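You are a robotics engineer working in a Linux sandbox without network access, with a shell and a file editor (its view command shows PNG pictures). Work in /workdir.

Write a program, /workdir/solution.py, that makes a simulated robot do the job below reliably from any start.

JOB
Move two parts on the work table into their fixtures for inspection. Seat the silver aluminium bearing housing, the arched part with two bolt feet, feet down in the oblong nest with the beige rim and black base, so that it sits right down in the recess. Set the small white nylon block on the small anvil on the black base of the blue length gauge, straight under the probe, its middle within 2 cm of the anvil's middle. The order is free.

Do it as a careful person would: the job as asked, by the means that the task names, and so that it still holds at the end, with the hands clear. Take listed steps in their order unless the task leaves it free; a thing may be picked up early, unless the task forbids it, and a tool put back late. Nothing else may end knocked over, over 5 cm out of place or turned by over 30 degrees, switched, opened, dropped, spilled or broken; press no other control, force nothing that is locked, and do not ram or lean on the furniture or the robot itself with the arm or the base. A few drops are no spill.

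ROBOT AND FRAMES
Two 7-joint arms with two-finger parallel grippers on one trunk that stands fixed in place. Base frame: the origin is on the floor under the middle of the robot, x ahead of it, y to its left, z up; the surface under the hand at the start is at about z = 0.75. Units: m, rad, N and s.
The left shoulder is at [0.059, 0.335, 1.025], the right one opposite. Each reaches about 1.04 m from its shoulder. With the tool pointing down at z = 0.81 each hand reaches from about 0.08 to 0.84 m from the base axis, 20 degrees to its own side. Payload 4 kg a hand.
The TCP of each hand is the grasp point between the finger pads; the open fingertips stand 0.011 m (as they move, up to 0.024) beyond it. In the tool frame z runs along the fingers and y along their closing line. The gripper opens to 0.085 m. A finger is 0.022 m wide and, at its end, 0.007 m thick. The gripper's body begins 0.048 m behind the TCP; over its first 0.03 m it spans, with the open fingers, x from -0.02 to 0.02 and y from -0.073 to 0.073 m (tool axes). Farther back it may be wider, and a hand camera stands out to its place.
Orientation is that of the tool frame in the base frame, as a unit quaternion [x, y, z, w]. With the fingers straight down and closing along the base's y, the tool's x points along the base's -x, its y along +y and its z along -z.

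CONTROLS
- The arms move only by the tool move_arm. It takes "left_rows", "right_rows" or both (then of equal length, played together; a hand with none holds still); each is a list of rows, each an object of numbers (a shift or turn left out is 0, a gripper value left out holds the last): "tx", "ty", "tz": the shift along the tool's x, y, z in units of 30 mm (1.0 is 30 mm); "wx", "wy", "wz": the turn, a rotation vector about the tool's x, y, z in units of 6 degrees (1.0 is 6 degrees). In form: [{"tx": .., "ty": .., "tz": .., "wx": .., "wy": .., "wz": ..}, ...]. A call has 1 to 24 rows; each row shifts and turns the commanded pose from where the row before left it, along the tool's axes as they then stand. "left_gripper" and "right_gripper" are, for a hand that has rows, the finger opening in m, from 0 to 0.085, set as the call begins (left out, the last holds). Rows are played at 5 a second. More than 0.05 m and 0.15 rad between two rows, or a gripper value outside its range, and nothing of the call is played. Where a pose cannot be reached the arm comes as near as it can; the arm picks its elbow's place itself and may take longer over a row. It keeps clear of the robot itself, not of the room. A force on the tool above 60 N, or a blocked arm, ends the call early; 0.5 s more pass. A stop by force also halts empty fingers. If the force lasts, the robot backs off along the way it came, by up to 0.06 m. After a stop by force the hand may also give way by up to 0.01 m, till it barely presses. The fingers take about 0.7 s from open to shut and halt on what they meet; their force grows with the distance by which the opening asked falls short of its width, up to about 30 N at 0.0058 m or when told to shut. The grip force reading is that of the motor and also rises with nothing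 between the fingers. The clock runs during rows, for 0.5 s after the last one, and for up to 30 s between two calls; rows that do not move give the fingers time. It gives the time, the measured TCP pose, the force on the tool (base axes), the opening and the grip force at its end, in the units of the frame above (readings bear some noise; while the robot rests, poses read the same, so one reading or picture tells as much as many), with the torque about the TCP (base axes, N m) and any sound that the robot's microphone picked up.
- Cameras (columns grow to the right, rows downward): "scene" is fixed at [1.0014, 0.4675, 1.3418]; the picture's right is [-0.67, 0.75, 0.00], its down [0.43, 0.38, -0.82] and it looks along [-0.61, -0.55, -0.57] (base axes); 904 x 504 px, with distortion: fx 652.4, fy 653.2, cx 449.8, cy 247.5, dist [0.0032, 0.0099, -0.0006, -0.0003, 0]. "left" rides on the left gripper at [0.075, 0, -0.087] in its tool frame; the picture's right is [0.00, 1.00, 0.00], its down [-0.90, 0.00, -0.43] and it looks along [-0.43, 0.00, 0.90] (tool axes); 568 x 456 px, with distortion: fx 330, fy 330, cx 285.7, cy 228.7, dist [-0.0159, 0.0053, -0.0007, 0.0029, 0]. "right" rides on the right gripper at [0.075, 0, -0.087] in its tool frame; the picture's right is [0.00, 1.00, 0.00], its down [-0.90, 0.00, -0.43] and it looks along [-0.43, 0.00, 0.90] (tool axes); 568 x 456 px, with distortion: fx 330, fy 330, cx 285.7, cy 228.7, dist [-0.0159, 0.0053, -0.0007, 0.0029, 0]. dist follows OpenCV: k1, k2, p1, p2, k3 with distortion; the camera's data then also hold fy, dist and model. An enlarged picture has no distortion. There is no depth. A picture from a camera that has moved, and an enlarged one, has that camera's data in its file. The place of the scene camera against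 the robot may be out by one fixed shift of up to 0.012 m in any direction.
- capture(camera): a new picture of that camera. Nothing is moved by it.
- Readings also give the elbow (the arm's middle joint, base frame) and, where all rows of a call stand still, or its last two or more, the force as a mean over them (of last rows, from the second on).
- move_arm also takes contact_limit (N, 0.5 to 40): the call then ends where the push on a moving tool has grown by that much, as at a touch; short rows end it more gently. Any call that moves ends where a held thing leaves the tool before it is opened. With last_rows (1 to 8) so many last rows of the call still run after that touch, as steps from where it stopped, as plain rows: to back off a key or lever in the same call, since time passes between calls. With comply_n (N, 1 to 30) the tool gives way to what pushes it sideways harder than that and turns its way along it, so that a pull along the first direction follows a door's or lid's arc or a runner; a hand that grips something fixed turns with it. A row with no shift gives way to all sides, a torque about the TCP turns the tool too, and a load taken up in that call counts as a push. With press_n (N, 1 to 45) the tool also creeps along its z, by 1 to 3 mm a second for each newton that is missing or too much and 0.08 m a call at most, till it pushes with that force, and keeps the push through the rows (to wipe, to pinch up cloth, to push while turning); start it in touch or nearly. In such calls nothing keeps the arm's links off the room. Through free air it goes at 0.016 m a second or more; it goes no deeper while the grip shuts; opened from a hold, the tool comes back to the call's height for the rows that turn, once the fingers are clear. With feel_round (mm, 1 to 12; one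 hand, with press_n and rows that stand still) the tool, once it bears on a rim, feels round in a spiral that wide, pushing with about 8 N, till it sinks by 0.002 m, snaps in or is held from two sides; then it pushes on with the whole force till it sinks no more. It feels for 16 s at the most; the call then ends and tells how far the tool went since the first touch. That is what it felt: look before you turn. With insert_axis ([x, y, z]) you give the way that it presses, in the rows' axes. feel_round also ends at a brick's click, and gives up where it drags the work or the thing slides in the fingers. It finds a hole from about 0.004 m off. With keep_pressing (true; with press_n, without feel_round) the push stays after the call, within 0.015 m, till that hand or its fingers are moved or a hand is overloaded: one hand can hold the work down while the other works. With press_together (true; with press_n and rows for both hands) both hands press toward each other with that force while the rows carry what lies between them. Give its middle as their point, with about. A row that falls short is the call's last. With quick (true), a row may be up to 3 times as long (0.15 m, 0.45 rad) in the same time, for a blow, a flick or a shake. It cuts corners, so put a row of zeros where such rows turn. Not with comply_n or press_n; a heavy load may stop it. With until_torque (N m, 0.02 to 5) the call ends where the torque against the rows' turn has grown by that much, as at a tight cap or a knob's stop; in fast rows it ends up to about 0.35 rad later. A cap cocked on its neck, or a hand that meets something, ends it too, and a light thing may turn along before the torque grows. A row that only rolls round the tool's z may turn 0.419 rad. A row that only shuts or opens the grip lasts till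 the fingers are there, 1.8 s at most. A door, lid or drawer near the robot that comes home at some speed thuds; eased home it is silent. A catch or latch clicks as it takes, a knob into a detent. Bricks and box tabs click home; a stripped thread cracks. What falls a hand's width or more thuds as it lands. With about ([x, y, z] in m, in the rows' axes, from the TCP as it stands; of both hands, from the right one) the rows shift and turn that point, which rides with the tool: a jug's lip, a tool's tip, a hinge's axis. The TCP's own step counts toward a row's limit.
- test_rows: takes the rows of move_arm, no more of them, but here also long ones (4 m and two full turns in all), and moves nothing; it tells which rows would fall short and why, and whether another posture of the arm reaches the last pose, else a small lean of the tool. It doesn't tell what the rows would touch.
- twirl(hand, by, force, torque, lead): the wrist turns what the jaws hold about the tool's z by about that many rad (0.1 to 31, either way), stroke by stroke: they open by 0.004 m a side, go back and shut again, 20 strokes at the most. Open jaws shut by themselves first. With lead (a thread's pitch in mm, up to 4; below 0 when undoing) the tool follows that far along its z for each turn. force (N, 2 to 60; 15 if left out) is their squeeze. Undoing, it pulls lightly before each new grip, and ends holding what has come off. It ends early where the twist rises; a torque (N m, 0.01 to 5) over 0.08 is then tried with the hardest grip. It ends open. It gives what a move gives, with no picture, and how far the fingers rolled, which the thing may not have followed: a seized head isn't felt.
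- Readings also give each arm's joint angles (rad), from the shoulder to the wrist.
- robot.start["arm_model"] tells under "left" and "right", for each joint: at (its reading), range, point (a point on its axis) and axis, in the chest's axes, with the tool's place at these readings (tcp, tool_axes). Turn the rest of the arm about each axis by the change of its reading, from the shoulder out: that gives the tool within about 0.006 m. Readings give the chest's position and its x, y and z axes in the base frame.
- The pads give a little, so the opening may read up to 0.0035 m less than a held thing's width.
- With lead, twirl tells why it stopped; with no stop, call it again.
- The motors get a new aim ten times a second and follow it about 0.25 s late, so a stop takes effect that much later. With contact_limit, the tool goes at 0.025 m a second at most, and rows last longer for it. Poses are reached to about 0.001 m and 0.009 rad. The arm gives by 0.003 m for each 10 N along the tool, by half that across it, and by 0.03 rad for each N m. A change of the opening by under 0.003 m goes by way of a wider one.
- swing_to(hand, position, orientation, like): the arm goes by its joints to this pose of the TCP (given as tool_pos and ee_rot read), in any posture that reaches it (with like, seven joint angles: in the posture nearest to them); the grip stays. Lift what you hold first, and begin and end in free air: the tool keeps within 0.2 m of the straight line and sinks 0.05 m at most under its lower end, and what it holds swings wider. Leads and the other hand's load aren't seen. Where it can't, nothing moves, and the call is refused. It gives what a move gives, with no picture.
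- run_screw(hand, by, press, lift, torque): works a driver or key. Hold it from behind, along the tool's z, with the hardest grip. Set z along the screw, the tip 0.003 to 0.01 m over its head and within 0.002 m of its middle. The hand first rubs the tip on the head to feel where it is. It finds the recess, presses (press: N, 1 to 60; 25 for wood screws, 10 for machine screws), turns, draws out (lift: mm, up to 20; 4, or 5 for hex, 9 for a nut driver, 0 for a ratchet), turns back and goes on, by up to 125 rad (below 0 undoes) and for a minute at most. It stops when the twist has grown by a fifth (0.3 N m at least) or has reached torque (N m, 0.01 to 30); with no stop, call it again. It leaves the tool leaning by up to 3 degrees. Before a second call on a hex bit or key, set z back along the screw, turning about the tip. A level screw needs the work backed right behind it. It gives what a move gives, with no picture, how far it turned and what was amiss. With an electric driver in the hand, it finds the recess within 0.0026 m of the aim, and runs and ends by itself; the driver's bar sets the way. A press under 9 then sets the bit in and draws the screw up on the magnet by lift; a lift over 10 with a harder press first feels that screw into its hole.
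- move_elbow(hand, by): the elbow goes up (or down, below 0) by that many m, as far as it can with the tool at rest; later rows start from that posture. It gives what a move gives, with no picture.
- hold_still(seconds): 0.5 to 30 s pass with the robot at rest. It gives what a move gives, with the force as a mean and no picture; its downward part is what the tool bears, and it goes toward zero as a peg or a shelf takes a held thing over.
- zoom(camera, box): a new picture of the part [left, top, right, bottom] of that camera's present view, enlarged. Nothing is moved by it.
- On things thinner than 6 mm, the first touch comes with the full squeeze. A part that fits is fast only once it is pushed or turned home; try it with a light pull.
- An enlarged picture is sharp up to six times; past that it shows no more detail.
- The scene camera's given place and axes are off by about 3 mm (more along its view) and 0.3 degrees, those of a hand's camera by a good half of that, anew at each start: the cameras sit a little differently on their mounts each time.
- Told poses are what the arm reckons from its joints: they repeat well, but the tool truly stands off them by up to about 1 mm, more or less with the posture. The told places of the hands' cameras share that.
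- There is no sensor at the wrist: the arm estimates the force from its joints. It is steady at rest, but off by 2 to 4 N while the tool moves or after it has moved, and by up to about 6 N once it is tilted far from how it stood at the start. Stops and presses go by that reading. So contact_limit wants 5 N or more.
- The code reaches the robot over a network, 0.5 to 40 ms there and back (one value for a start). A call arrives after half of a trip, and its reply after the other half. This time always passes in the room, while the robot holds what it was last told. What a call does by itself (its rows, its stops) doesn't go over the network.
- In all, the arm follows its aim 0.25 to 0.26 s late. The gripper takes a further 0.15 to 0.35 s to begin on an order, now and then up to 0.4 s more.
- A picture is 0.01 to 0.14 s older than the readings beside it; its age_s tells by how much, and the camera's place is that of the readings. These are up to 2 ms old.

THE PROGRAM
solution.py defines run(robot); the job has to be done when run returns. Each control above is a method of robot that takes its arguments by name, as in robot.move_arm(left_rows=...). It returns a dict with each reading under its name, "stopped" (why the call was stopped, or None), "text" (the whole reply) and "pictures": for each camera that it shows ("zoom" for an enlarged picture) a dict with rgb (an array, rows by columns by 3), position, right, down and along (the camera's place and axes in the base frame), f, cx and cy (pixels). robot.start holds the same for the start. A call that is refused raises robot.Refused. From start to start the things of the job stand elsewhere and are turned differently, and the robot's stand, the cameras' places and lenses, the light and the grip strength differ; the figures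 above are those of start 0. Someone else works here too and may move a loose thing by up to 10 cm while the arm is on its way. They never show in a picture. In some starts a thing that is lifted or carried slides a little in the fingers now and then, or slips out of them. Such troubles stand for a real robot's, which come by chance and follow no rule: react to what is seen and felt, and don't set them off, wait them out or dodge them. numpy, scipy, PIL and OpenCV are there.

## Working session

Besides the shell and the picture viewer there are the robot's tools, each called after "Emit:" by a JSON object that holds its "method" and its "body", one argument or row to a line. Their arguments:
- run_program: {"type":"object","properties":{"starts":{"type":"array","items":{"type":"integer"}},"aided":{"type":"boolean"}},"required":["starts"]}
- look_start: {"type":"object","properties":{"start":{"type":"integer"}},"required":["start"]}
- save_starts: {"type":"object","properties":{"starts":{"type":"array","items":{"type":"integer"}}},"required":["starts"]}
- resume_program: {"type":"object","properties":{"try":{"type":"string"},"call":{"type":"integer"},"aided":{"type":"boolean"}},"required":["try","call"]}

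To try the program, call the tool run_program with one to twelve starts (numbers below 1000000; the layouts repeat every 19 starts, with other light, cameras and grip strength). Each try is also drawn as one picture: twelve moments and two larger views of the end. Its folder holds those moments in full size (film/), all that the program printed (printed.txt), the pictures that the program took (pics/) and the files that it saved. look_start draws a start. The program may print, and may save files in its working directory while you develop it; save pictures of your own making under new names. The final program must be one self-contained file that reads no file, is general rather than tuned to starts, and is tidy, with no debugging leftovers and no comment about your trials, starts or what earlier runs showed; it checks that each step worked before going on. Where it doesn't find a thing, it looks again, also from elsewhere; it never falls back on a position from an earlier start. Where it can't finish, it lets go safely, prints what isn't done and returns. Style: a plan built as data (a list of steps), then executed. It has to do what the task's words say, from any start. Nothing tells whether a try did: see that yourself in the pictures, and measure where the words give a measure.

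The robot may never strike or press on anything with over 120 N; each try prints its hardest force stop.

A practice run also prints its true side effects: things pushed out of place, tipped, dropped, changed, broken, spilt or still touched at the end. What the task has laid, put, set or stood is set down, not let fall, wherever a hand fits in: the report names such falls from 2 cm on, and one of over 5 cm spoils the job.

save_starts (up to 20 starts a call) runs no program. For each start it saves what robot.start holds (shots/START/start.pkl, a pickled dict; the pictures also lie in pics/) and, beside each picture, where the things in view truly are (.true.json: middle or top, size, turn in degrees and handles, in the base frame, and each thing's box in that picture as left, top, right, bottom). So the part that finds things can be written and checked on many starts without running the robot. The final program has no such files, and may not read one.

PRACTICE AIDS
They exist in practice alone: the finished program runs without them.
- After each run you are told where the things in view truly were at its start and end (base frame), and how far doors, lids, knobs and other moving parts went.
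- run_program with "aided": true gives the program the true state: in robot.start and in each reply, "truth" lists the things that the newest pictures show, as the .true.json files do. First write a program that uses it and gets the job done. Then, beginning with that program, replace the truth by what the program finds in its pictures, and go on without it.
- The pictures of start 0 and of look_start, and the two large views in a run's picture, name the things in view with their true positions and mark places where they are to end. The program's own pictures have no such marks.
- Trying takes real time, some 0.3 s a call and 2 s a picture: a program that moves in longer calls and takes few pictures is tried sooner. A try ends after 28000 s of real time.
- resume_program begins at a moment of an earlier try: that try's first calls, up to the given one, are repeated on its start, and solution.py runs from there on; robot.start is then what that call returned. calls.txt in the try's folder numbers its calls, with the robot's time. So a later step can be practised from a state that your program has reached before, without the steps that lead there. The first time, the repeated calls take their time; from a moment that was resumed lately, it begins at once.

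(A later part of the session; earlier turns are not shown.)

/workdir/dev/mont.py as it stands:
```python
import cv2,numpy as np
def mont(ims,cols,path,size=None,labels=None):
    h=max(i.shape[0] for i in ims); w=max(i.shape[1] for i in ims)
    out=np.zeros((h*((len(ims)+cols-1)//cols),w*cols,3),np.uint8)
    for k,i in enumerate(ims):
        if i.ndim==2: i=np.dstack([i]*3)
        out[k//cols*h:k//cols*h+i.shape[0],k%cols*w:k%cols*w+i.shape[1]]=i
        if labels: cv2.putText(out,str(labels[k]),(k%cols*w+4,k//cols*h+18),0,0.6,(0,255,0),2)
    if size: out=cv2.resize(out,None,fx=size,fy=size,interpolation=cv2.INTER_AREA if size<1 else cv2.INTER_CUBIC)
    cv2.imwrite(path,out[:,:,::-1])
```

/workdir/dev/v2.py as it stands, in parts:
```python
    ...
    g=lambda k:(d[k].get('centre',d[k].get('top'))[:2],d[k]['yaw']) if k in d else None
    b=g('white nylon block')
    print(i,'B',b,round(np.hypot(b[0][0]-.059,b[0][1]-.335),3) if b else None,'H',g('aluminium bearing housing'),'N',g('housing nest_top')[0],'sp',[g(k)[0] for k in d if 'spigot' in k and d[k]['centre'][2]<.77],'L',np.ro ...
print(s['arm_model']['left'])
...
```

```bash
cd /workdir; mkdir -p src; cat > src/a_vision.py <<'E'
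"""Set the nylon block on the gauge's anvil and seat the bearing housing in its nest.

Things are found by matching the outlines of their shapes to the hand camera's pictures.
A thing's frame is a 4 x 4 matrix with its origin in the middle of the thing's underside.
A hand pose is (x, y, z, azimuth, tilt): the fingers lean from straight down toward the
azimuth by the tilt, with the camera on top, and always close along a level line.
"""
from collections import namedtuple
from itertools import product

import cv2
import numpy as np
from scipy.ndimage import map_coordinates
from scipy.spatial.transform import Rotation

DEG = np.pi / 180
UP = np.array([0.0, 0.0, 1.0])
TABLE = 0.75
WORK_AREA = ((0.34, -0.52), (1.12, 0.62))


# ---------------------------------------------------------------- geometry

def wrap(angle, period=2 * np.pi):
    return (angle + period / 2) % period - period / 2


def unit(vectors):
    return vectors / (np.linalg.norm(vectors, axis=-1, keepdims=True) + 1e-12)


def spin(yaw):
    c, s = np.cos(yaw), np.sin(yaw)
    return np.array([[c, -s, 0], [s, c, 0], [0, 0, 1]])


def heading(yaw):
    return spin(yaw)[:, 0]


def frame_at(origin, axes):
    frame = np.eye(4)
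    frame[:3, :3], frame[:3, 3] = axes, origin
    return frame


def carried(frame, points):
    return np.asarray(points) @ frame[:3, :3].T + frame[:3, 3]


def yaw_of(frame):
    return np.arctan2(frame[1, 0] - frame[0, 1], frame[0, 0] + frame[1, 1])


def lean_of(frame):
    return np.arccos(np.clip(frame[2, 2], -1, 1))


def solids(boxes, frame):
    """Boxes, each given by two opposite corners in a frame, as (frame, low corner, high corner)."""
    return [(frame, np.minimum(a, b), np.maximum(a, b)) for a, b in boxes]


def clearance(points, obstacles):
    """The least distance from the points to the solids, below 0 inside one."""
    least = 1.0
    for frame, low, high in obstacles:
        local = (points - frame[:3, 3]) @ frame[:3, :3]
        outside = np.maximum(low - local, local - high)
        least = min(least, (np.linalg.norm(np.maximum(outside, 0), axis=1) + np.minimum(outside.max(1), 0)).min())
    return least


# ---------------------------------------------------------------- shapes

# An outline is an array of edge points. "out" points from the bright side to the dark side and "face" is the
# normal of the bright face. "round" is the edge's radius, "wall" the height of a bright wall under it.
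# A "line" is thin and bright with dark on both sides.
EDGE = np.dtype([("at", float, 3), ("out", float, 3), ("face", float, 3),
                 ("round", float), ("wall", float), ("line", bool)])
Shape = namedtuple("Shape", "name outline boxes period opaque")


def straight(start, end, out, radius=0.0, wall=0.0):
    start, end = np.array(start, float), np.array(end, float)
    face = unit(np.cross(out, end - start))
    count = max(1, round(np.linalg.norm(end - start) / 0.003))
    return [(start + (end - start) * (i + 0.5) / count, out, face * np.sign(face[2]), radius, wall, False)
            for i in range(count)]


def oblong(middle, half_x, half_y, sense=1, radius=0.0, wall=0.0):
    """A level oblong that is bright inside (sense 1) or outside (sense -1)."""
    x, y, z = middle[0], middle[1], middle[2] - radius
    dx, dy = half_x - sense * radius, half_y - sense * radius
    return [edge for s in (1, -1) for edge in
            straight((x + s * dx, y - dy, z), (x + s * dx, y + dy, z), (s * sense, 0, 0), radius, wall)
            + straight((x - dx, y + s * dy, z), (x + dx, y + s * dy, z), (0, s * sense, 0), radius, wall)]


def circle(middle, radius, sense=1, line=False):
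    angles = np.linspace(0, 2 * np.pi, max(12, round(2 * np.pi * radius / 0.003)), endpoint=False)
    return [(middle + radius * heading(a), sense * heading(a), UP, 0.0, 0.0, line) for a in angles]


def housing_outline():
    edges = []
    for end in (1, -1):
        edges += straight((end * 0.045, -0.017, 0.012), (end * 0.045, 0.017, 0.012), (end, 0, 0))
        edges += circle((end * 0.035, 0, 0.012), 0.0033, sense=-1)
    for side in (1, -1):
        for x0, x1, z in ((-0.044, -0.026, 0.012), (-0.015, 0.015, 0.05), (0.026, 0.044, 0.012)):
            edges += straight((x0, side * 0.018, z), (x1, side * 0.018, z), (0, side, 0))
    return edges


def shape(name, edges, boxes, period, opaque=()):
    return Shape(name, np.array(edges, EDGE), boxes, period, opaque)


ARCH = ((-0.025, -0.018, 0), (0.025, 0.018, 0.05))
HOUSING = shape("bearing housing", housing_outline(), [((-0.045, -0.018, 0), (0.045, 0.018, 0.012)), ARCH],
                np.pi, opaque=[((-0.0255, -0.019, 0), (0.0255, 0.019, 0.047))])
BLOCK = shape("nylon block", oblong((0, 0, 0.016), 0.017, 0.021, radius=0.004, wall=0.008),
              [((-0.017, -0.021, 0), (0.017, 0.021, 0.016))], np.pi)
NEST = shape("nest", oblong((0, 0, 0.022), 0.0595, 0.0325, radius=0.0015, wall=0.007)
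             + oblong((0, 0, 0.022), 0.0455, 0.0185, sense=-1, radius=0.0015, wall=0.007),
             [((-0.07, -0.04, 0), (0.07, 0.04, 0.014)), ((-0.06, -0.033, 0), (0.06, 0.033, 0.022))], np.pi)
ANVIL_RING = circle((0, 0, 0.035), 0.0217, line=True)
GAUGE = shape("length gauge",
              oblong((-0.094, 0.0225, 0.022), 0.014, 0.0315) + circle((-0.094, -0.035, 0.03), 0.012) + ANVIL_RING,
              [((-0.055, -0.07, 0), (0.13, 0.07, 0.035)),  # base
               ((-0.124, -0.06, 0), (-0.055, 0.06, 0.031)),  # display and button
               ((0.085, -0.015, 0), (0.13, 0.015, 0.335)),  # column
               ((0, -0.025, 0.235), (0.125, 0.025, 0.32)),  # boom
               ((-0.017, -0.02, 0.175), (0.017, 0.02, 0.34)),  # head
               ((-0.004, -0.004, 0.143), (0.004, 0.004, 0.175))],  # probe
              2 * np.pi)
ANVIL = shape("anvil", ANVIL_RING, [], 0)
SPIGOT = shape("spigot", circle((0, 0, 0.03), 0.0135), [((-0.02, -0.02, 0), (0.02, 0.02, 0.03))], 0)


def finger_boxes(opening):
    """The fingers and the gripper's body in the tool frame."""
    half = opening / 2
    tip = np.sqrt(0.057 ** 2 - (half - 0.005) ** 2) - 0.0325
    return [((-0.02, -0.075, -0.1), (0.02, 0.075, -0.048))] + [
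        box for s in (1, -1) for box in (((-0.011, s * half, tip - 0.02), (0.011, s * (half + 0.008), tip)),
                                         ((-0.011, s * half, tip - 0.04), (0.011, s * (half + 0.014), tip - 0.02)),
                                         ((-0.019, s * half, -0.048), (0.019, s * (half + 0.034), tip - 0.04)))]


# ---------------------------------------------------------------- vision

class View:
    """A picture with its camera, and which of its pixels are not covered by known solids."""

    def __init__(self, picture, blinds):
        self.grey = cv2.GaussianBlur((picture["rgb"] @ (0.5, 0.35, 0.15)).astype(np.float32), (0, 0), 0.6)
        self.origin = np.array(picture["position"], float)
        self.axes = np.column_stack([picture[key] for key in ("right", "down", "along")])
        self.focal = np.array([picture["f"], picture.get("fy", picture["f"])])
        self.centre = np.array([picture["cx"], picture["cy"]])
        self.lens = picture.get("dist", np.zeros(5))
        self.open = np.pad(np.ones(np.subtract(self.grey.shape, 6), np.uint8), 3)
        self.cover(blinds)

    def cover(self, blinds, margin=0.0015):
        for frame, low, high in blinds:
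            corners = self.project(carried(frame, list(product(*zip(low - margin, high + margin)))))
            cv2.fillConvexPoly(self.open, cv2.convexHull(corners.round().astype(np.int32)), 0)

    def project(self, points):
        local = (points - self.origin) @ self.axes
        flat = local[..., :2] / np.maximum(local[..., 2:], 0.005)
        x, y = np.moveaxis(np.clip(flat, -1.2, 1.2), -1, 0)
        k1, k2, p1, p2, k3 = self.lens
        r2 = x * x + y * y
        radial = r2 * (k1 + r2 * (k2 + r2 * k3))
        bend = np.stack([x * radial + 2 * p1 * x * y + p2 * (r2 + 2 * x * x),
                         y * radial + 2 * p2 * x * y + p1 * (r2 + 2 * y * y)], -1)
        return (flat + bend) * self.focal + self.centre

    def shows(self, pixels):
        return map_coordinates(self.open, (pixels[..., 1], pixels[..., 0]), order=0) > 0

    def brightness(self, pixels):
        return map_coordinates(self.grey, (pixels[..., 1], pixels[..., 0]), order=1, mode="nearest")


Fit = namedtuple("Fit", "frame match seen")


def visible_edges(thing, frame, view):
    """The outline as this view sees it: the points, the directions across the edges, and which are lines."""
    edges = thing.outline
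    sight = unit((view.origin - frame[:3, 3]) @ frame[:3, :3] - edges["at"])
    facing, outward = (sight * edges["face"]).sum(1), (sight * edges["out"]).sum(1)
    across = unit(edges["out"] * facing[:, None] - edges["face"] * outward[:, None])
    points = edges["at"] + across * edges["round"][:, None] - edges["face"] * (edges["wall"] * (outward > 0))[:, None]
    keep = facing > 0.2
    for low, high in thing.opaque:
        bounds = np.sort([(low - points) / (sight + 1e-12), (high - points) / (sight + 1e-12)], axis=0)
        keep &= bounds[1].min(1) < np.maximum(bounds[0].max(1), 0)
    points = carried(frame, points)
    keep &= view.shows(view.project(points))
    return points[keep], across[keep] @ frame[:3, :3].T, edges["line"][keep]


def measure_edges(thing, frame, view, reach):
    """Look across each edge point, up to reach (m), for the edge in the picture.

    Gives, per point: how the edge moves with the frame, how far off it was found (m), its contrast, a pixel's size.
    """
    points, across, line = visible_edges(thing, frame, view)
    along = np.cross(across, unit(points - view.origin))
    pixels = view.project(points)
    normal = unit(view.project(points + 1e-4 * along) - pixels)[:, ::-1] * (1, -1)
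    scale = ((view.project(points + 1e-4 * across) - pixels) * normal).sum(1) / 1e-4
    normal, size = normal * np.sign(scale)[:, None], 1 / np.abs(scale)
    span = np.maximum(reach / size, 2)[:, None]
    steps = np.arange(-np.ceil(span.max(initial=0)) - 2, np.ceil(span.max(initial=0)) + 2.1, 0.5)
    spots = pixels[:, None] + steps[:, None] * normal[:, None]
    profile = np.mean([view.brightness(spots + k * (normal[:, ::-1] * (1, -1))[:, None]) for k in (-1, 0, 1)], 0)
    fall = np.where(line[:, None], 2 * profile[:, 3:-3] - profile[:, :-6] - profile[:, 6:],
                    profile[:, 1:-5] - profile[:, 5:-1])
    left, peak, right, steps = fall[:, :-2], fall[:, 1:-1], fall[:, 2:], steps[4:-4]
    contrast = peak / (profile[:, 4:-4] + 15)
    merit = contrast * (peak >= left) * (peak > right) * np.maximum(1 - 0.7 * (steps / span) ** 2, 0)
    best = np.arange(len(points)), merit.argmax(1)
    fine = np.clip(0.25 * (right - left) / np.maximum(2 * peak - left - right, 1e-6), -0.25, 0.25)[best]
    motion = np.hstack([across, np.cross(points - frame[:3, 3], across)])
    return motion, (steps[best[1]] + fine) * size, contrast[best] * (merit[best] > 0), size


def fit(thing, start, views, freedom, reach=0.006, yaw=0.0):
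    """Fit the outline to the views, beginning at the frame start.

    freedom tells how far the frame is expected to shift along and turn about the base's axes, spun by yaw.
    The match is the share of the visible outline that lies on an edge; seen is how much of it was visible.
    """
    axes = np.kron(np.eye(2), spin(yaw))
    stiffness = axes @ np.diag(np.asarray(freedom) ** -2.0) @ axes.T
    frame, change = start, np.zeros(6)
    for reach in np.geomspace(reach, 0.0008, 7):
        motion, miss, contrast, size = map(np.concatenate, zip(*[measure_edges(thing, frame, v, reach) for v in views]))
        noise, step = size + 0.0002, np.zeros(6)
        for _ in range(3):
            weight = np.clip(contrast / 0.2, 0, 1) ** 2 / noise ** 2
            weight /= 1 + ((miss - motion @ step) / np.maximum(reach / 3, 0.6 * noise)) ** 2
            step = np.linalg.solve(motion.T * weight @ motion + stiffness, motion.T * weight @ miss - stiffness @ change)
        change += step
        frame = frame_at(start[:3, 3] + change[:3], Rotation.from_rotvec(change[3:]).as_matrix() @ start[:3, :3])
    hits = np.clip((contrast - 0.04) / 0.08, 0, 1) * (np.abs(miss - motion @ step) < noise + 0.0003)
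    return Fit(frame, hits.sum() / max(len(hits), 0.3 * len(thing.outline)), len(hits) / len(thing.outline))


CELL = 0.002


def level_picture(view, area, height):
    """The view laid onto a level plane over the area: log brightness and where it is valid. Rows run along x."""
    x, y = np.meshgrid(*[np.arange(a, b, CELL) for a, b in zip(*area)], indexing="ij")
    pixels = view.project(np.stack([x, y, np.full_like(x, height)], -1))
    return np.log(view.brightness(pixels) + 15), view.shows(pixels)


def edge_field(views, area, height):
    """The direction from bright to dark on a level plane, as the mean of the views: sharp for edges in that plane."""
    total, count = 0, 0
    for view in views:
        light, valid = level_picture(view, area, height)
        fall = -np.dstack(np.gradient(cv2.GaussianBlur(light, (0, 0), 0.8)))
        total = total + fall / (np.linalg.norm(fall, axis=2, keepdims=True) + 0.06) * valid[..., None]
        count = count + valid[..., None]
    return (total / (count + 0.3)).astype(np.float32)


def sweep(thing, views, area, floor, count):
    """The most likely upright frames of a thing that stands at the height floor, best first."""
    edges = thing.outline[~thing.outline["line"]]
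    points = edges["at"] + edges["out"] * edges["round"][:, None]
    middle = points.mean(0) * (1, 1, 0)
    points = points - middle
    fields = {z: edge_field(views, area, floor + z) for z in set(points[:, 2].round(3))}
    radius = int(np.linalg.norm(points[:, :2], axis=1).max() / CELL) + 1
    yaws = np.arange(0, max(thing.period, DEG), 6 * DEG)
    scores = []
    for yaw in yaws:
        cells = (points @ spin(yaw).T / CELL).round().astype(int) + radius
        score = 0
        for z, field in fields.items():
            pattern, level = np.zeros((2 * radius + 1, 2 * radius + 1, 2), np.float32), points[:, 2].round(3) == z
            np.add.at(pattern, (cells[level, 0], cells[level, 1]), (edges["out"] @ spin(yaw).T)[level, :2])
            score += sum(cv2.filter2D(field[..., k], -1, pattern[..., k], borderType=cv2.BORDER_CONSTANT) for k in (0, 1))
        scores.append(score)
    best, turn, frames = np.max(scores, 0), np.argmax(scores, 0), []
    for _ in range(count):
        i, j = np.unravel_index(best.argmax(), best.shape)
        axes = spin(yaws[turn[i, j]])
        frames.append(frame_at(np.r_[np.add(area[0], (i * CELL, j * CELL)), floor] - axes @ middle, axes))
        best[max(i - 5, 0):i + 6, max(j - 5, 0):j + 6] = -np.inf
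    return frames


STANDING = (0.02, 0.02, 0.002, 0.2 * DEG, 0.2 * DEG, 20 * DEG)
LYING_ANYHOW = (0.02, 0.02, 0.01, 10 * DEG, 10 * DEG, 20 * DEG)
IN_THE_FINGERS = (0.01, 0.003, 0.01, 0.5 * DEG, 8 * DEG, 2 * DEG)
E
cat > dev/h.py <<'E'
import sys,pickle,glob,time,numpy as np,cv2
sys.path[:0]=['/workdir/dev','/workdir/src']
from mont import mont
from a_vision import *
np.set_printoptions(precision=2,suppress=True,linewidth=200)
KEY={'nylon block':('white nylon block',.008),'bearing housing':('aluminium bearing housing',.025),'nest':('housing nest_top',.012),'length gauge':('gauge anvil_top',.035),'anvil':('gauge anvil_top',.035)}
def tframe(p,th):
    k,h=KEY[th.name]; t=p['truth'][k]
    return frame_at(np.array(t.get('centre',t.get('top')))-UP*h,spin((t['yaw']+(90 if 'gauge' in k else 0))*DEG))
def err(p,th,F):
    k,h=KEY[th.name]; T=tframe(p,th)
    return np.r_[(carried(F,UP*h)-carried(T,UP*h))*1000,wrap(yaw_of(F)-yaw_of(T),th.period or 7)/DEG,lean_of(F)/DEG,p['truth'][k].get('tilt',0)]
def view(p): return View(p['pic'],solids(finger_boxes(p['w']),frame_at(p['pos'],p['R'])))
def draw(p,v,items,s=1,gain=1.3):
    im=np.clip(p['pic']['rgb']*gain,0,255).astype(np.uint8); im[v.open==0,2]//=2; im[v.open==0,2]+=50
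    im=cv2.resize(im,None,fx=s,fy=s,interpolation=cv2.INTER_CUBIC)
    for th,F in items:
        for u in v.project(visible_edges(th,F,v)[0]): cv2.circle(im,tuple((((u+.5)*s-.5)*16).round().astype(int)),16,(255,0,0),-1,cv2.LINE_AA,4)
    return im
RUNS=sorted(glob.glob('/workdir/runs/00[34]*/P.pkl'))
def load(r): return pickle.load(open(r,'rb'))
E
cat > dev/t1.py <<'E'
from h import *
for r in RUNS:
    P=load(r); S=[p for p in P if p['tag'] in('s1','s2','s3')]; V=[view(p) for p in S]
    print(r[14:-6],len(S))
    for th in (NEST,GAUGE,HOUSING,BLOCK):
        t=time.time(); fr=sweep(th,V,WORK_AREA,TABLE,6); t1=time.time()-t
        f=[fit(th,F,V,STANDING) for F in fr]; b=max(f,key=lambda x:x.match)
        print('  ',th.name[:6],np.array([x.match for x in f]),round(b.seen,1),err(S[-1],th,b.frame)[:4],round(t1,1),round(time.time()-t-t1,1))
    f=[fit(SPIGOT,F,V,STANDING,.003) for F in sweep(SPIGOT,V,WORK_AREA,TABLE,30)]
    tr=[np.array(t['centre'][:2]) for k,t in S[-1]['truth'].items() if 'spigot' in k]
    print('   sp',len(tr),[(i,round(float(x.match),2),round(1000*min(np.linalg.norm(x.frame[:2,3]-q) for q in tr))) for i,x in enumerate(f) if min(np.linalg.norm(x.frame[:2,3]-q) for q in tr)<.01],[(*x.frame[:2,3].round(2).tolist(),round(float(x.match),2)) for x in f if x.match>.45 and min(np.linalg.norm(x.frame[:2,3]-q) for q in tr)>.01])
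E
cd dev; python3 t1.py
```

```text
003_start0 3
   nest [0.94 0.63 0.57 0.67 0.58 0.39] 2.2 [1.83 0.35 1.21 0.01] 1.1 0.2
   length [0.99 0.5  0.36 0.34 0.45 0.37] 2.0 [ 1.86  0.05 -0.83 -0.06] 3.8 0.2
   bearin [1.   0.35 0.58 0.49 0.44 0.55] 2.2 [ 1.8   0.56 -1.73  0.1 ] 1.9 0.1
   nylon  [0.83 0.49 0.47 0.54 0.62 0.57] 3.0 [ 1.97  0.27 -1.51 -0.36] 0.8 0.1
   sp 2 [(1, 0.77, 3), (2, 0.7, 3)] [(0.56, -0.32, 0.55), (0.56, -0.24, 0.57), (0.56, -0.28, 0.46), (0.57, -0.24, 0.53), (1.01, 0.08, 0.46), (1.05, -0.05, 0.46), (0.54, 0.36, 0.46), (0.54, -0.24, 0.5)]
003_start16 3
   nest [0.98 0.64 0.53 0.69 0.54 0.46] 2.4 [-1.67  1.65 -0.98 -0.02] 0.9 0.2
   length [1.   0.45 0.27 0.39 0.39 0.3 ] 1.1 [-1.89  1.05 -2.13 -0.02] 3.6 0.1
   bearin [1.   0.62 0.46 0.64 0.34 0.48] 2.3 [-1.47  0.94 -1.41  0.34] 1.7 0.1
   nylon  [0.98 0.56 0.53 0.54 0.42 0.62] 2.0 [-1.7   0.9  -0.43  0.31] 0.8 0.1
   sp 3 [(1, 0.69, 1), (2, 0.71, 1), (27, 0.57, 6)] [(0.56, -0.41, 0.46), (0.73, 0.4, 0.49), (0.55, -0.38, 0.5), (0.55, -0.34, 0.55), (0.71, 0.51, 0.49), (0.57, -0.33, 0.52), (0.54, -0.33, 0.51)]
003_start3 3
   nest [0.95 0.64 0.62 0.57 0.54 0.4 ] 2.9 [ 0.25 -0.99  0.04  0.13] 0.9 0.2
   length [0.96 0.49 0.46 0.31 0.46 0.44] 2.2 [ 0.64 -1.12 -0.7   0.28] 3.6 0.1
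   bearin [1.   0.52 0.49 0.45 0.48 0.3 ] 2.8 [ 0.08 -0.77 -3.22  0.04] 1.6 0.1
   nylon  [1.   0.58 0.46 0.44 0.44 0.49] 1.0 [-0.   -0.27 -0.57  0.52] 0.8 0.1
   sp 2 [(1, 0.76, 2), (2, 0.52, 2)] [(0.66, -0.32, 0.62), (0.96, 0.16, 0.53), (0.98, 0.17, 0.46), (0.65, -0.28, 0.5), (0.74, 0.53, 0.5), (0.65, -0.24, 0.49), (1.1, 0.09, 0.49), (0.7, 0.33, 0.51), (0.81, 0.53, 0.54)]
004_start1 3
   nest [0.91 0.67 0.52 0.7  0.6  0.47] 2.9 [ 1.66  0.04 -0.73 -0.03] 0.9 0.1
   length [0.96 0.49 0.36 0.36 0.38 0.55] 2.3 [ 1.52  0.15 -1.87  0.24] 3.6 0.1
   bearin [1.   0.53 0.57 0.37 0.39 0.44] 1.1 [ 1.47 -0.14 -2.26 -0.26] 1.6 0.1
   nylon  [1.   0.67 0.67 0.36 0.62 0.57] 2.0 [ 1.33 -0.56 -1.42 -0.32] 0.8 0.1
   sp 2 [(1, 0.88, 3), (4, 0.82, 2)] [(1.05, -0.39, 0.85), (1.09, 0.06, 0.6), (0.61, -0.18, 0.49), (0.62, -0.14, 0.5), (1.03, -0.41, 0.54), (1.05, 0.17, 0.51), (1.09, 0.14, 0.61), (0.81, 0.55, 0.49), (0.61, -0.14, 0.54), (1.04, -0.42, 0.45), (1.09, 0.13, 0.47), (0.64, 0.48, 0.48), (0.61, 0.46, 0.45)]
004_start11 3
   nest [0.92 0.62 0.58 0.54 0.51 0.39] 3.0 [-2.18  3.42  0.41  0.07] 0.9 0.2
   length [1.   0.5  0.39 0.32 0.29 0.43] 2.4 [-1.94  3.47 -1.74  0.11] 3.5 0.1
   bearin [1.   0.48 0.41 0.42 0.56 0.36] 0.9 [-4.05  2.42  0.8  -0.35] 1.7 0.1
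   nylon  [0.84 0.43 0.63 0.63 0.57 0.55] 3.0 [-2.77  3.4  -0.6   0.21] 0.8 0.1
   sp 1 [(1, 0.63, 3)] [(0.65, -0.22, 0.46), (0.81, 0.35, 0.61), (0.71, 0.26, 0.5), (0.65, -0.13, 0.56), (0.65, -0.18, 0.48), (0.67, -0.13, 0.55), (1.08, -0.41, 0.67), (0.63, -0.34, 0.46), (1.07, -0.4, 0.57), (1.09, 0.18, 0.5), (0.82, 0.46, 0.51), (1.1, 0.19, 0.46)]
004_start14 3
   nest [0.97 0.65 0.7  0.6  0.51 0.59] 2.7 [ 0.92 -2.47  3.69 -0.11] 0.9 0.2
   length [1.   0.61 0.46 0.26 0.28 0.42] 2.3 [ 0.48 -3.4   2.41 -0.29] 3.8 0.2
   bearin [1.   0.38 0.51 0.36 0.42 0.46] 2.5 [ 1.85 -2.02 -0.52 -0.01] 2.0 0.1
   nylon  [1.   0.51 0.44 0.54 0.4  0.53] 1.4 [ 2.7  -1.81  0.32  0.01] 0.8 0.1
   sp 2 [(1, 0.76, 3), (5, 0.61, 4)] [(0.65, -0.28, 0.48), (0.7, -0.12, 0.5), (0.67, -0.19, 0.49), (0.66, -0.19, 0.45), (1.1, 0.12, 0.46), (0.66, -0.23, 0.48), (0.85, 0.5, 0.46), (0.75, 0.5, 0.48), (0.9, -0.41, 0.48), (0.85, 0.58, 0.5), (0.65, 0.41, 0.51), (1.11, 0.13, 0.62)]
004_start15 3
   nest [0.95 0.6  0.68 0.56 0.49 0.56] 2.6 [ 0.29 -2.05  1.22  0.18] 0.9 0.2
   length [0.97 0.46 0.37 0.35 0.34 0.38] 1.4 [ 0.72 -1.53  0.61  0.25] 3.7 0.1
   bearin [1.   0.68 0.55 0.47 0.37 0.46] 0.7 [ 0.89 -2.47  0.1   0.07] 1.7 0.1
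   nylon  [0.79 0.95 0.8  0.51 0.5  0.58] 1.0 [-280.58  150.6    -0.05   12.48] 0.8 0.1
   sp 2 [(0, 0.88, 3), (4, 0.58, 3)] [(0.99, 0.12, 0.46), (0.53, 0.14, 0.54), (0.56, -0.2, 0.54), (0.56, -0.23, 0.54), (0.98, -0.46, 0.56), (1.0, -0.44, 0.72), (1.01, 0.13, 0.51), (0.57, -0.19, 0.54), (0.64, 0.43, 0.48)]
004_start17 3
   nest [0.92 0.63 0.67 0.51 0.6  0.49] 2.6 [1.26 3.28 1.22 0.2 ] 0.9 0.2
   length [1.   0.5  0.31 0.31 0.3  0.37] 1.4 [ 1.94  2.82 -0.85  0.04] 4.0 0.1
   bearin [1.   0.67 0.55 0.38 0.46 0.54] 1.0 [ 0.59  2.98 -0.23 -0.07] 1.8 0.1
   nylon  [0.98 0.77 0.4  0.51 0.47 0.62] 3.0 [ 1.58  3.61 -0.11  0.71] 0.7 0.1
   sp 2 [(1, 0.7, 3), (4, 0.54, 2)] [(0.56, -0.27, 0.46), (1.0, 0.13, 0.65), (0.55, 0.28, 0.5), (1.0, -0.43, 0.73), (0.98, -0.46, 0.51), (0.56, -0.19, 0.5), (1.01, 0.14, 0.56), (0.57, -0.19, 0.53), (0.69, 0.35, 0.52)]
004_start18 3
   nest [0.94 0.63 0.64 0.49 0.66 0.54] 3.0 [ 2.97  1.29 -0.15 -0.27] 1.0 0.2
   length [0.9  0.5  0.57 0.36 0.34 0.35] 2.3 [ 2.    0.55 -2.    0.24] 3.1 0.1
   bearin [1.   0.37 0.42 0.43 0.49 0.39] 1.2 [ 3.94  1.55 -1.94 -0.84] 1.4 0.1
   nylon  [0.9  0.77 0.41 0.6  0.52 0.5 ] 2.0 [ 5.14 -0.47 -0.84 -0.47] 0.7 0.1
   sp 2 [(1, 0.72, 5), (4, 0.68, 6)] [(1.05, -0.39, 0.79), (1.09, 0.06, 0.58), (1.03, -0.41, 0.63), (1.05, 0.17, 0.54), (0.61, -0.18, 0.46), (1.04, -0.42, 0.49), (0.83, 0.48, 0.48), (0.63, 0.46, 0.56), (0.61, -0.14, 0.48), (0.83, 0.55, 0.51), (0.62, -0.14, 0.53), (1.09, 0.14, 0.64), (1.11, 0.07, 0.57)]
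004_start2 3
   nest [0.99 0.63 0.58 0.62 0.42 0.39] 2.2 [-0.68 -0.34 -1.44 -0.11] 0.9 0.2
   length [1.   0.54 0.43 0.45 0.46 0.47] 1.4 [-0.35 -1.06 -2.93 -0.13] 3.3 0.1
   bearin [1.   0.46 0.54 0.53 0.56 0.46] 1.0 [ 0.06 -0.54 -2.61  0.74] 1.7 0.1
   nylon  [0.95 0.7  0.58 0.48 0.54 0.62] 3.0 [-0.04 -1.63 -1.52  0.05] 0.8 0.1
   sp 2 [(1, 0.49, 2), (12, 0.6, 3)] [(0.55, -0.32, 0.5), (0.88, 0.29, 0.52), (0.52, 0.03, 0.47), (0.88, 0.36, 0.5), (0.88, 0.22, 0.48), (0.69, -0.44, 0.53), (0.55, -0.28, 0.54), (0.56, -0.24, 0.63), (0.57, -0.24, 0.47), (0.71, 0.54, 0.46), (0.76, 0.44, 0.47)]
004_start5 3
   nest [0.97 0.63 0.5  0.67 0.65 0.54] 3.0 [-0.34  3.19 -2.3  -0.02] 0.9 0.2
   length [0.98 0.49 0.32 0.3  0.4  0.32] 2.5 [-0.55  3.34 -4.48  0.18] 3.5 0.1
   bearin [1.   0.36 0.46 0.39 0.39 0.38] 2.5 [-0.27  2.71 -4.05  0.56] 1.6 0.1
   nylon  [0.98 0.62 0.49 0.57 0.51 0.51] 3.0 [-0.36  2.72 -4.3   0.1 ] 0.8 0.1
   sp 2 [(1, 0.59, 2), (2, 0.54, 3)] [(1.09, 0.17, 0.5), (0.65, -0.17, 0.49), (0.67, -0.14, 0.47), (1.07, -0.4, 0.56), (1.02, 0.55, 0.51), (0.83, 0.46, 0.58), (0.93, 0.48, 0.5), (0.65, -0.17, 0.48)]
004_start6 3
   nest [0.98 0.6  0.64 0.66 0.46 0.4 ] 2.3 [0.88 0.39 0.04 0.07] 0.9 0.2
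   length [1.   0.53 0.39 0.32 0.34 0.4 ] 1.3 [ 1.21 -0.04 -1.1   0.11] 3.6 0.1
   bearin [0.99 0.47 0.54 0.55 0.42 0.39] 2.2 [ 1.3   0.4  -2.57 -0.23] 1.7 0.1
   nylon  [0.99 0.55 0.51 0.55 0.7  0.47] 3.0 [ 0.99  0.14 -1.26 -0.34] 0.8 0.1
   sp 2 [(2, 0.77, 2), (3, 0.66, 2)] [(0.56, 0.05, 0.48), (1.0, -0.49, 1.0), (0.56, -0.28, 0.54), (0.56, -0.24, 0.64), (1.04, -0.04, 0.47), (0.77, 0.53, 0.5), (0.57, -0.23, 0.58), (0.57, -0.28, 0.47), (0.62, 0.53, 0.48), (1.0, 0.08, 0.5)]
004_start9 3
   nest [0.98 0.59 0.57 0.65 0.46 0.37] 2.3 [-1.1   1.87  0.58  0.02] 1.0 0.2
   length [0.99 0.52 0.32 0.29 0.31 0.36] 1.3 [-1.01  1.42 -0.5  -0.06] 3.8 0.1
   bearin [1.   0.49 0.55 0.55 0.4  0.38] 2.2 [-0.85  0.82 -0.22  0.59] 1.8 0.1
   nylon  [0.8  0.5  0.51 0.51 0.54 0.59] 2.6 [-1.07  1.64 -0.99 -0.01] 0.8 0.1
   sp 2 [(1, 0.77, 1), (2, 0.66, 1)] [(1.04, -0.04, 0.47), (0.55, -0.24, 0.6), (0.6, 0.53, 0.57), (0.6, 0.61, 0.61), (1.0, -0.48, 1.0), (0.55, -0.28, 0.46), (0.57, -0.24, 0.54), (0.76, 0.53, 0.45), (1.05, 0.05, 0.51), (0.6, 0.39, 0.45), (0.6, 0.52, 0.48)]
```

```bash
cd /workdir/dev; cat >> h.py <<'E'
def crop(p,v,items,c,half=30,s=5):
    im=draw(p,v,items,s); u=((v.project(np.array(c))+.5)*s).astype(int)
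    im=np.pad(im,((half*s,)*2,(half*s,)*2,(0,0))); u=np.clip(u,0,[568*s,450*s])
    return im[u[1]:u[1]+2*half*s,u[0]:u[0]+2*half*s]
E
cat > t2.py <<'E'
from h import *
ims=[];lab=[]
for r in ['004_start15','004_start9','004_start11','004_start2','004_start5']:
    P=load(f'/workdir/runs/{r}/P.pkl'); S=[p for p in P if p['tag'] in('s1','s2','s3')]; V=[view(p) for p in S]
    f=fit(BLOCK,tframe(S[-1],BLOCK),V,STANDING)
    items=[(BLOCK,f.frame)]+[(SPIGOT,fit(SPIGOT,frame_at(np.r_[t['centre'][:2],TABLE],spin(0)),V,STANDING).frame) for k,t in S[-1]['truth'].items() if 'spigot' in k]
    items=(items+items)[:3]
    for th,F in items:
        for p,v in zip(S,V): ims.append(crop(p,v,items,F[:3,3]+UP*.015,25,4))
mont(ims,9,'a.png')
E
python3 t2.py
```

```text
(no output)
```

View /workdir/dev/a.png

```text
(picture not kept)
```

```bash
cd /workdir/dev; cat > t3.py <<'E'
from h import *
P=load(f'/workdir/runs/004_start5/P.pkl')
ims=[draw(p,view(p),[],1,2.0) for p in P if p['tag'] in('s1','b2','b3','h2','h3','h1')]
mont(ims[:6],3,'a.png')
E
python3 t3.py
```

```text
(no output)
```

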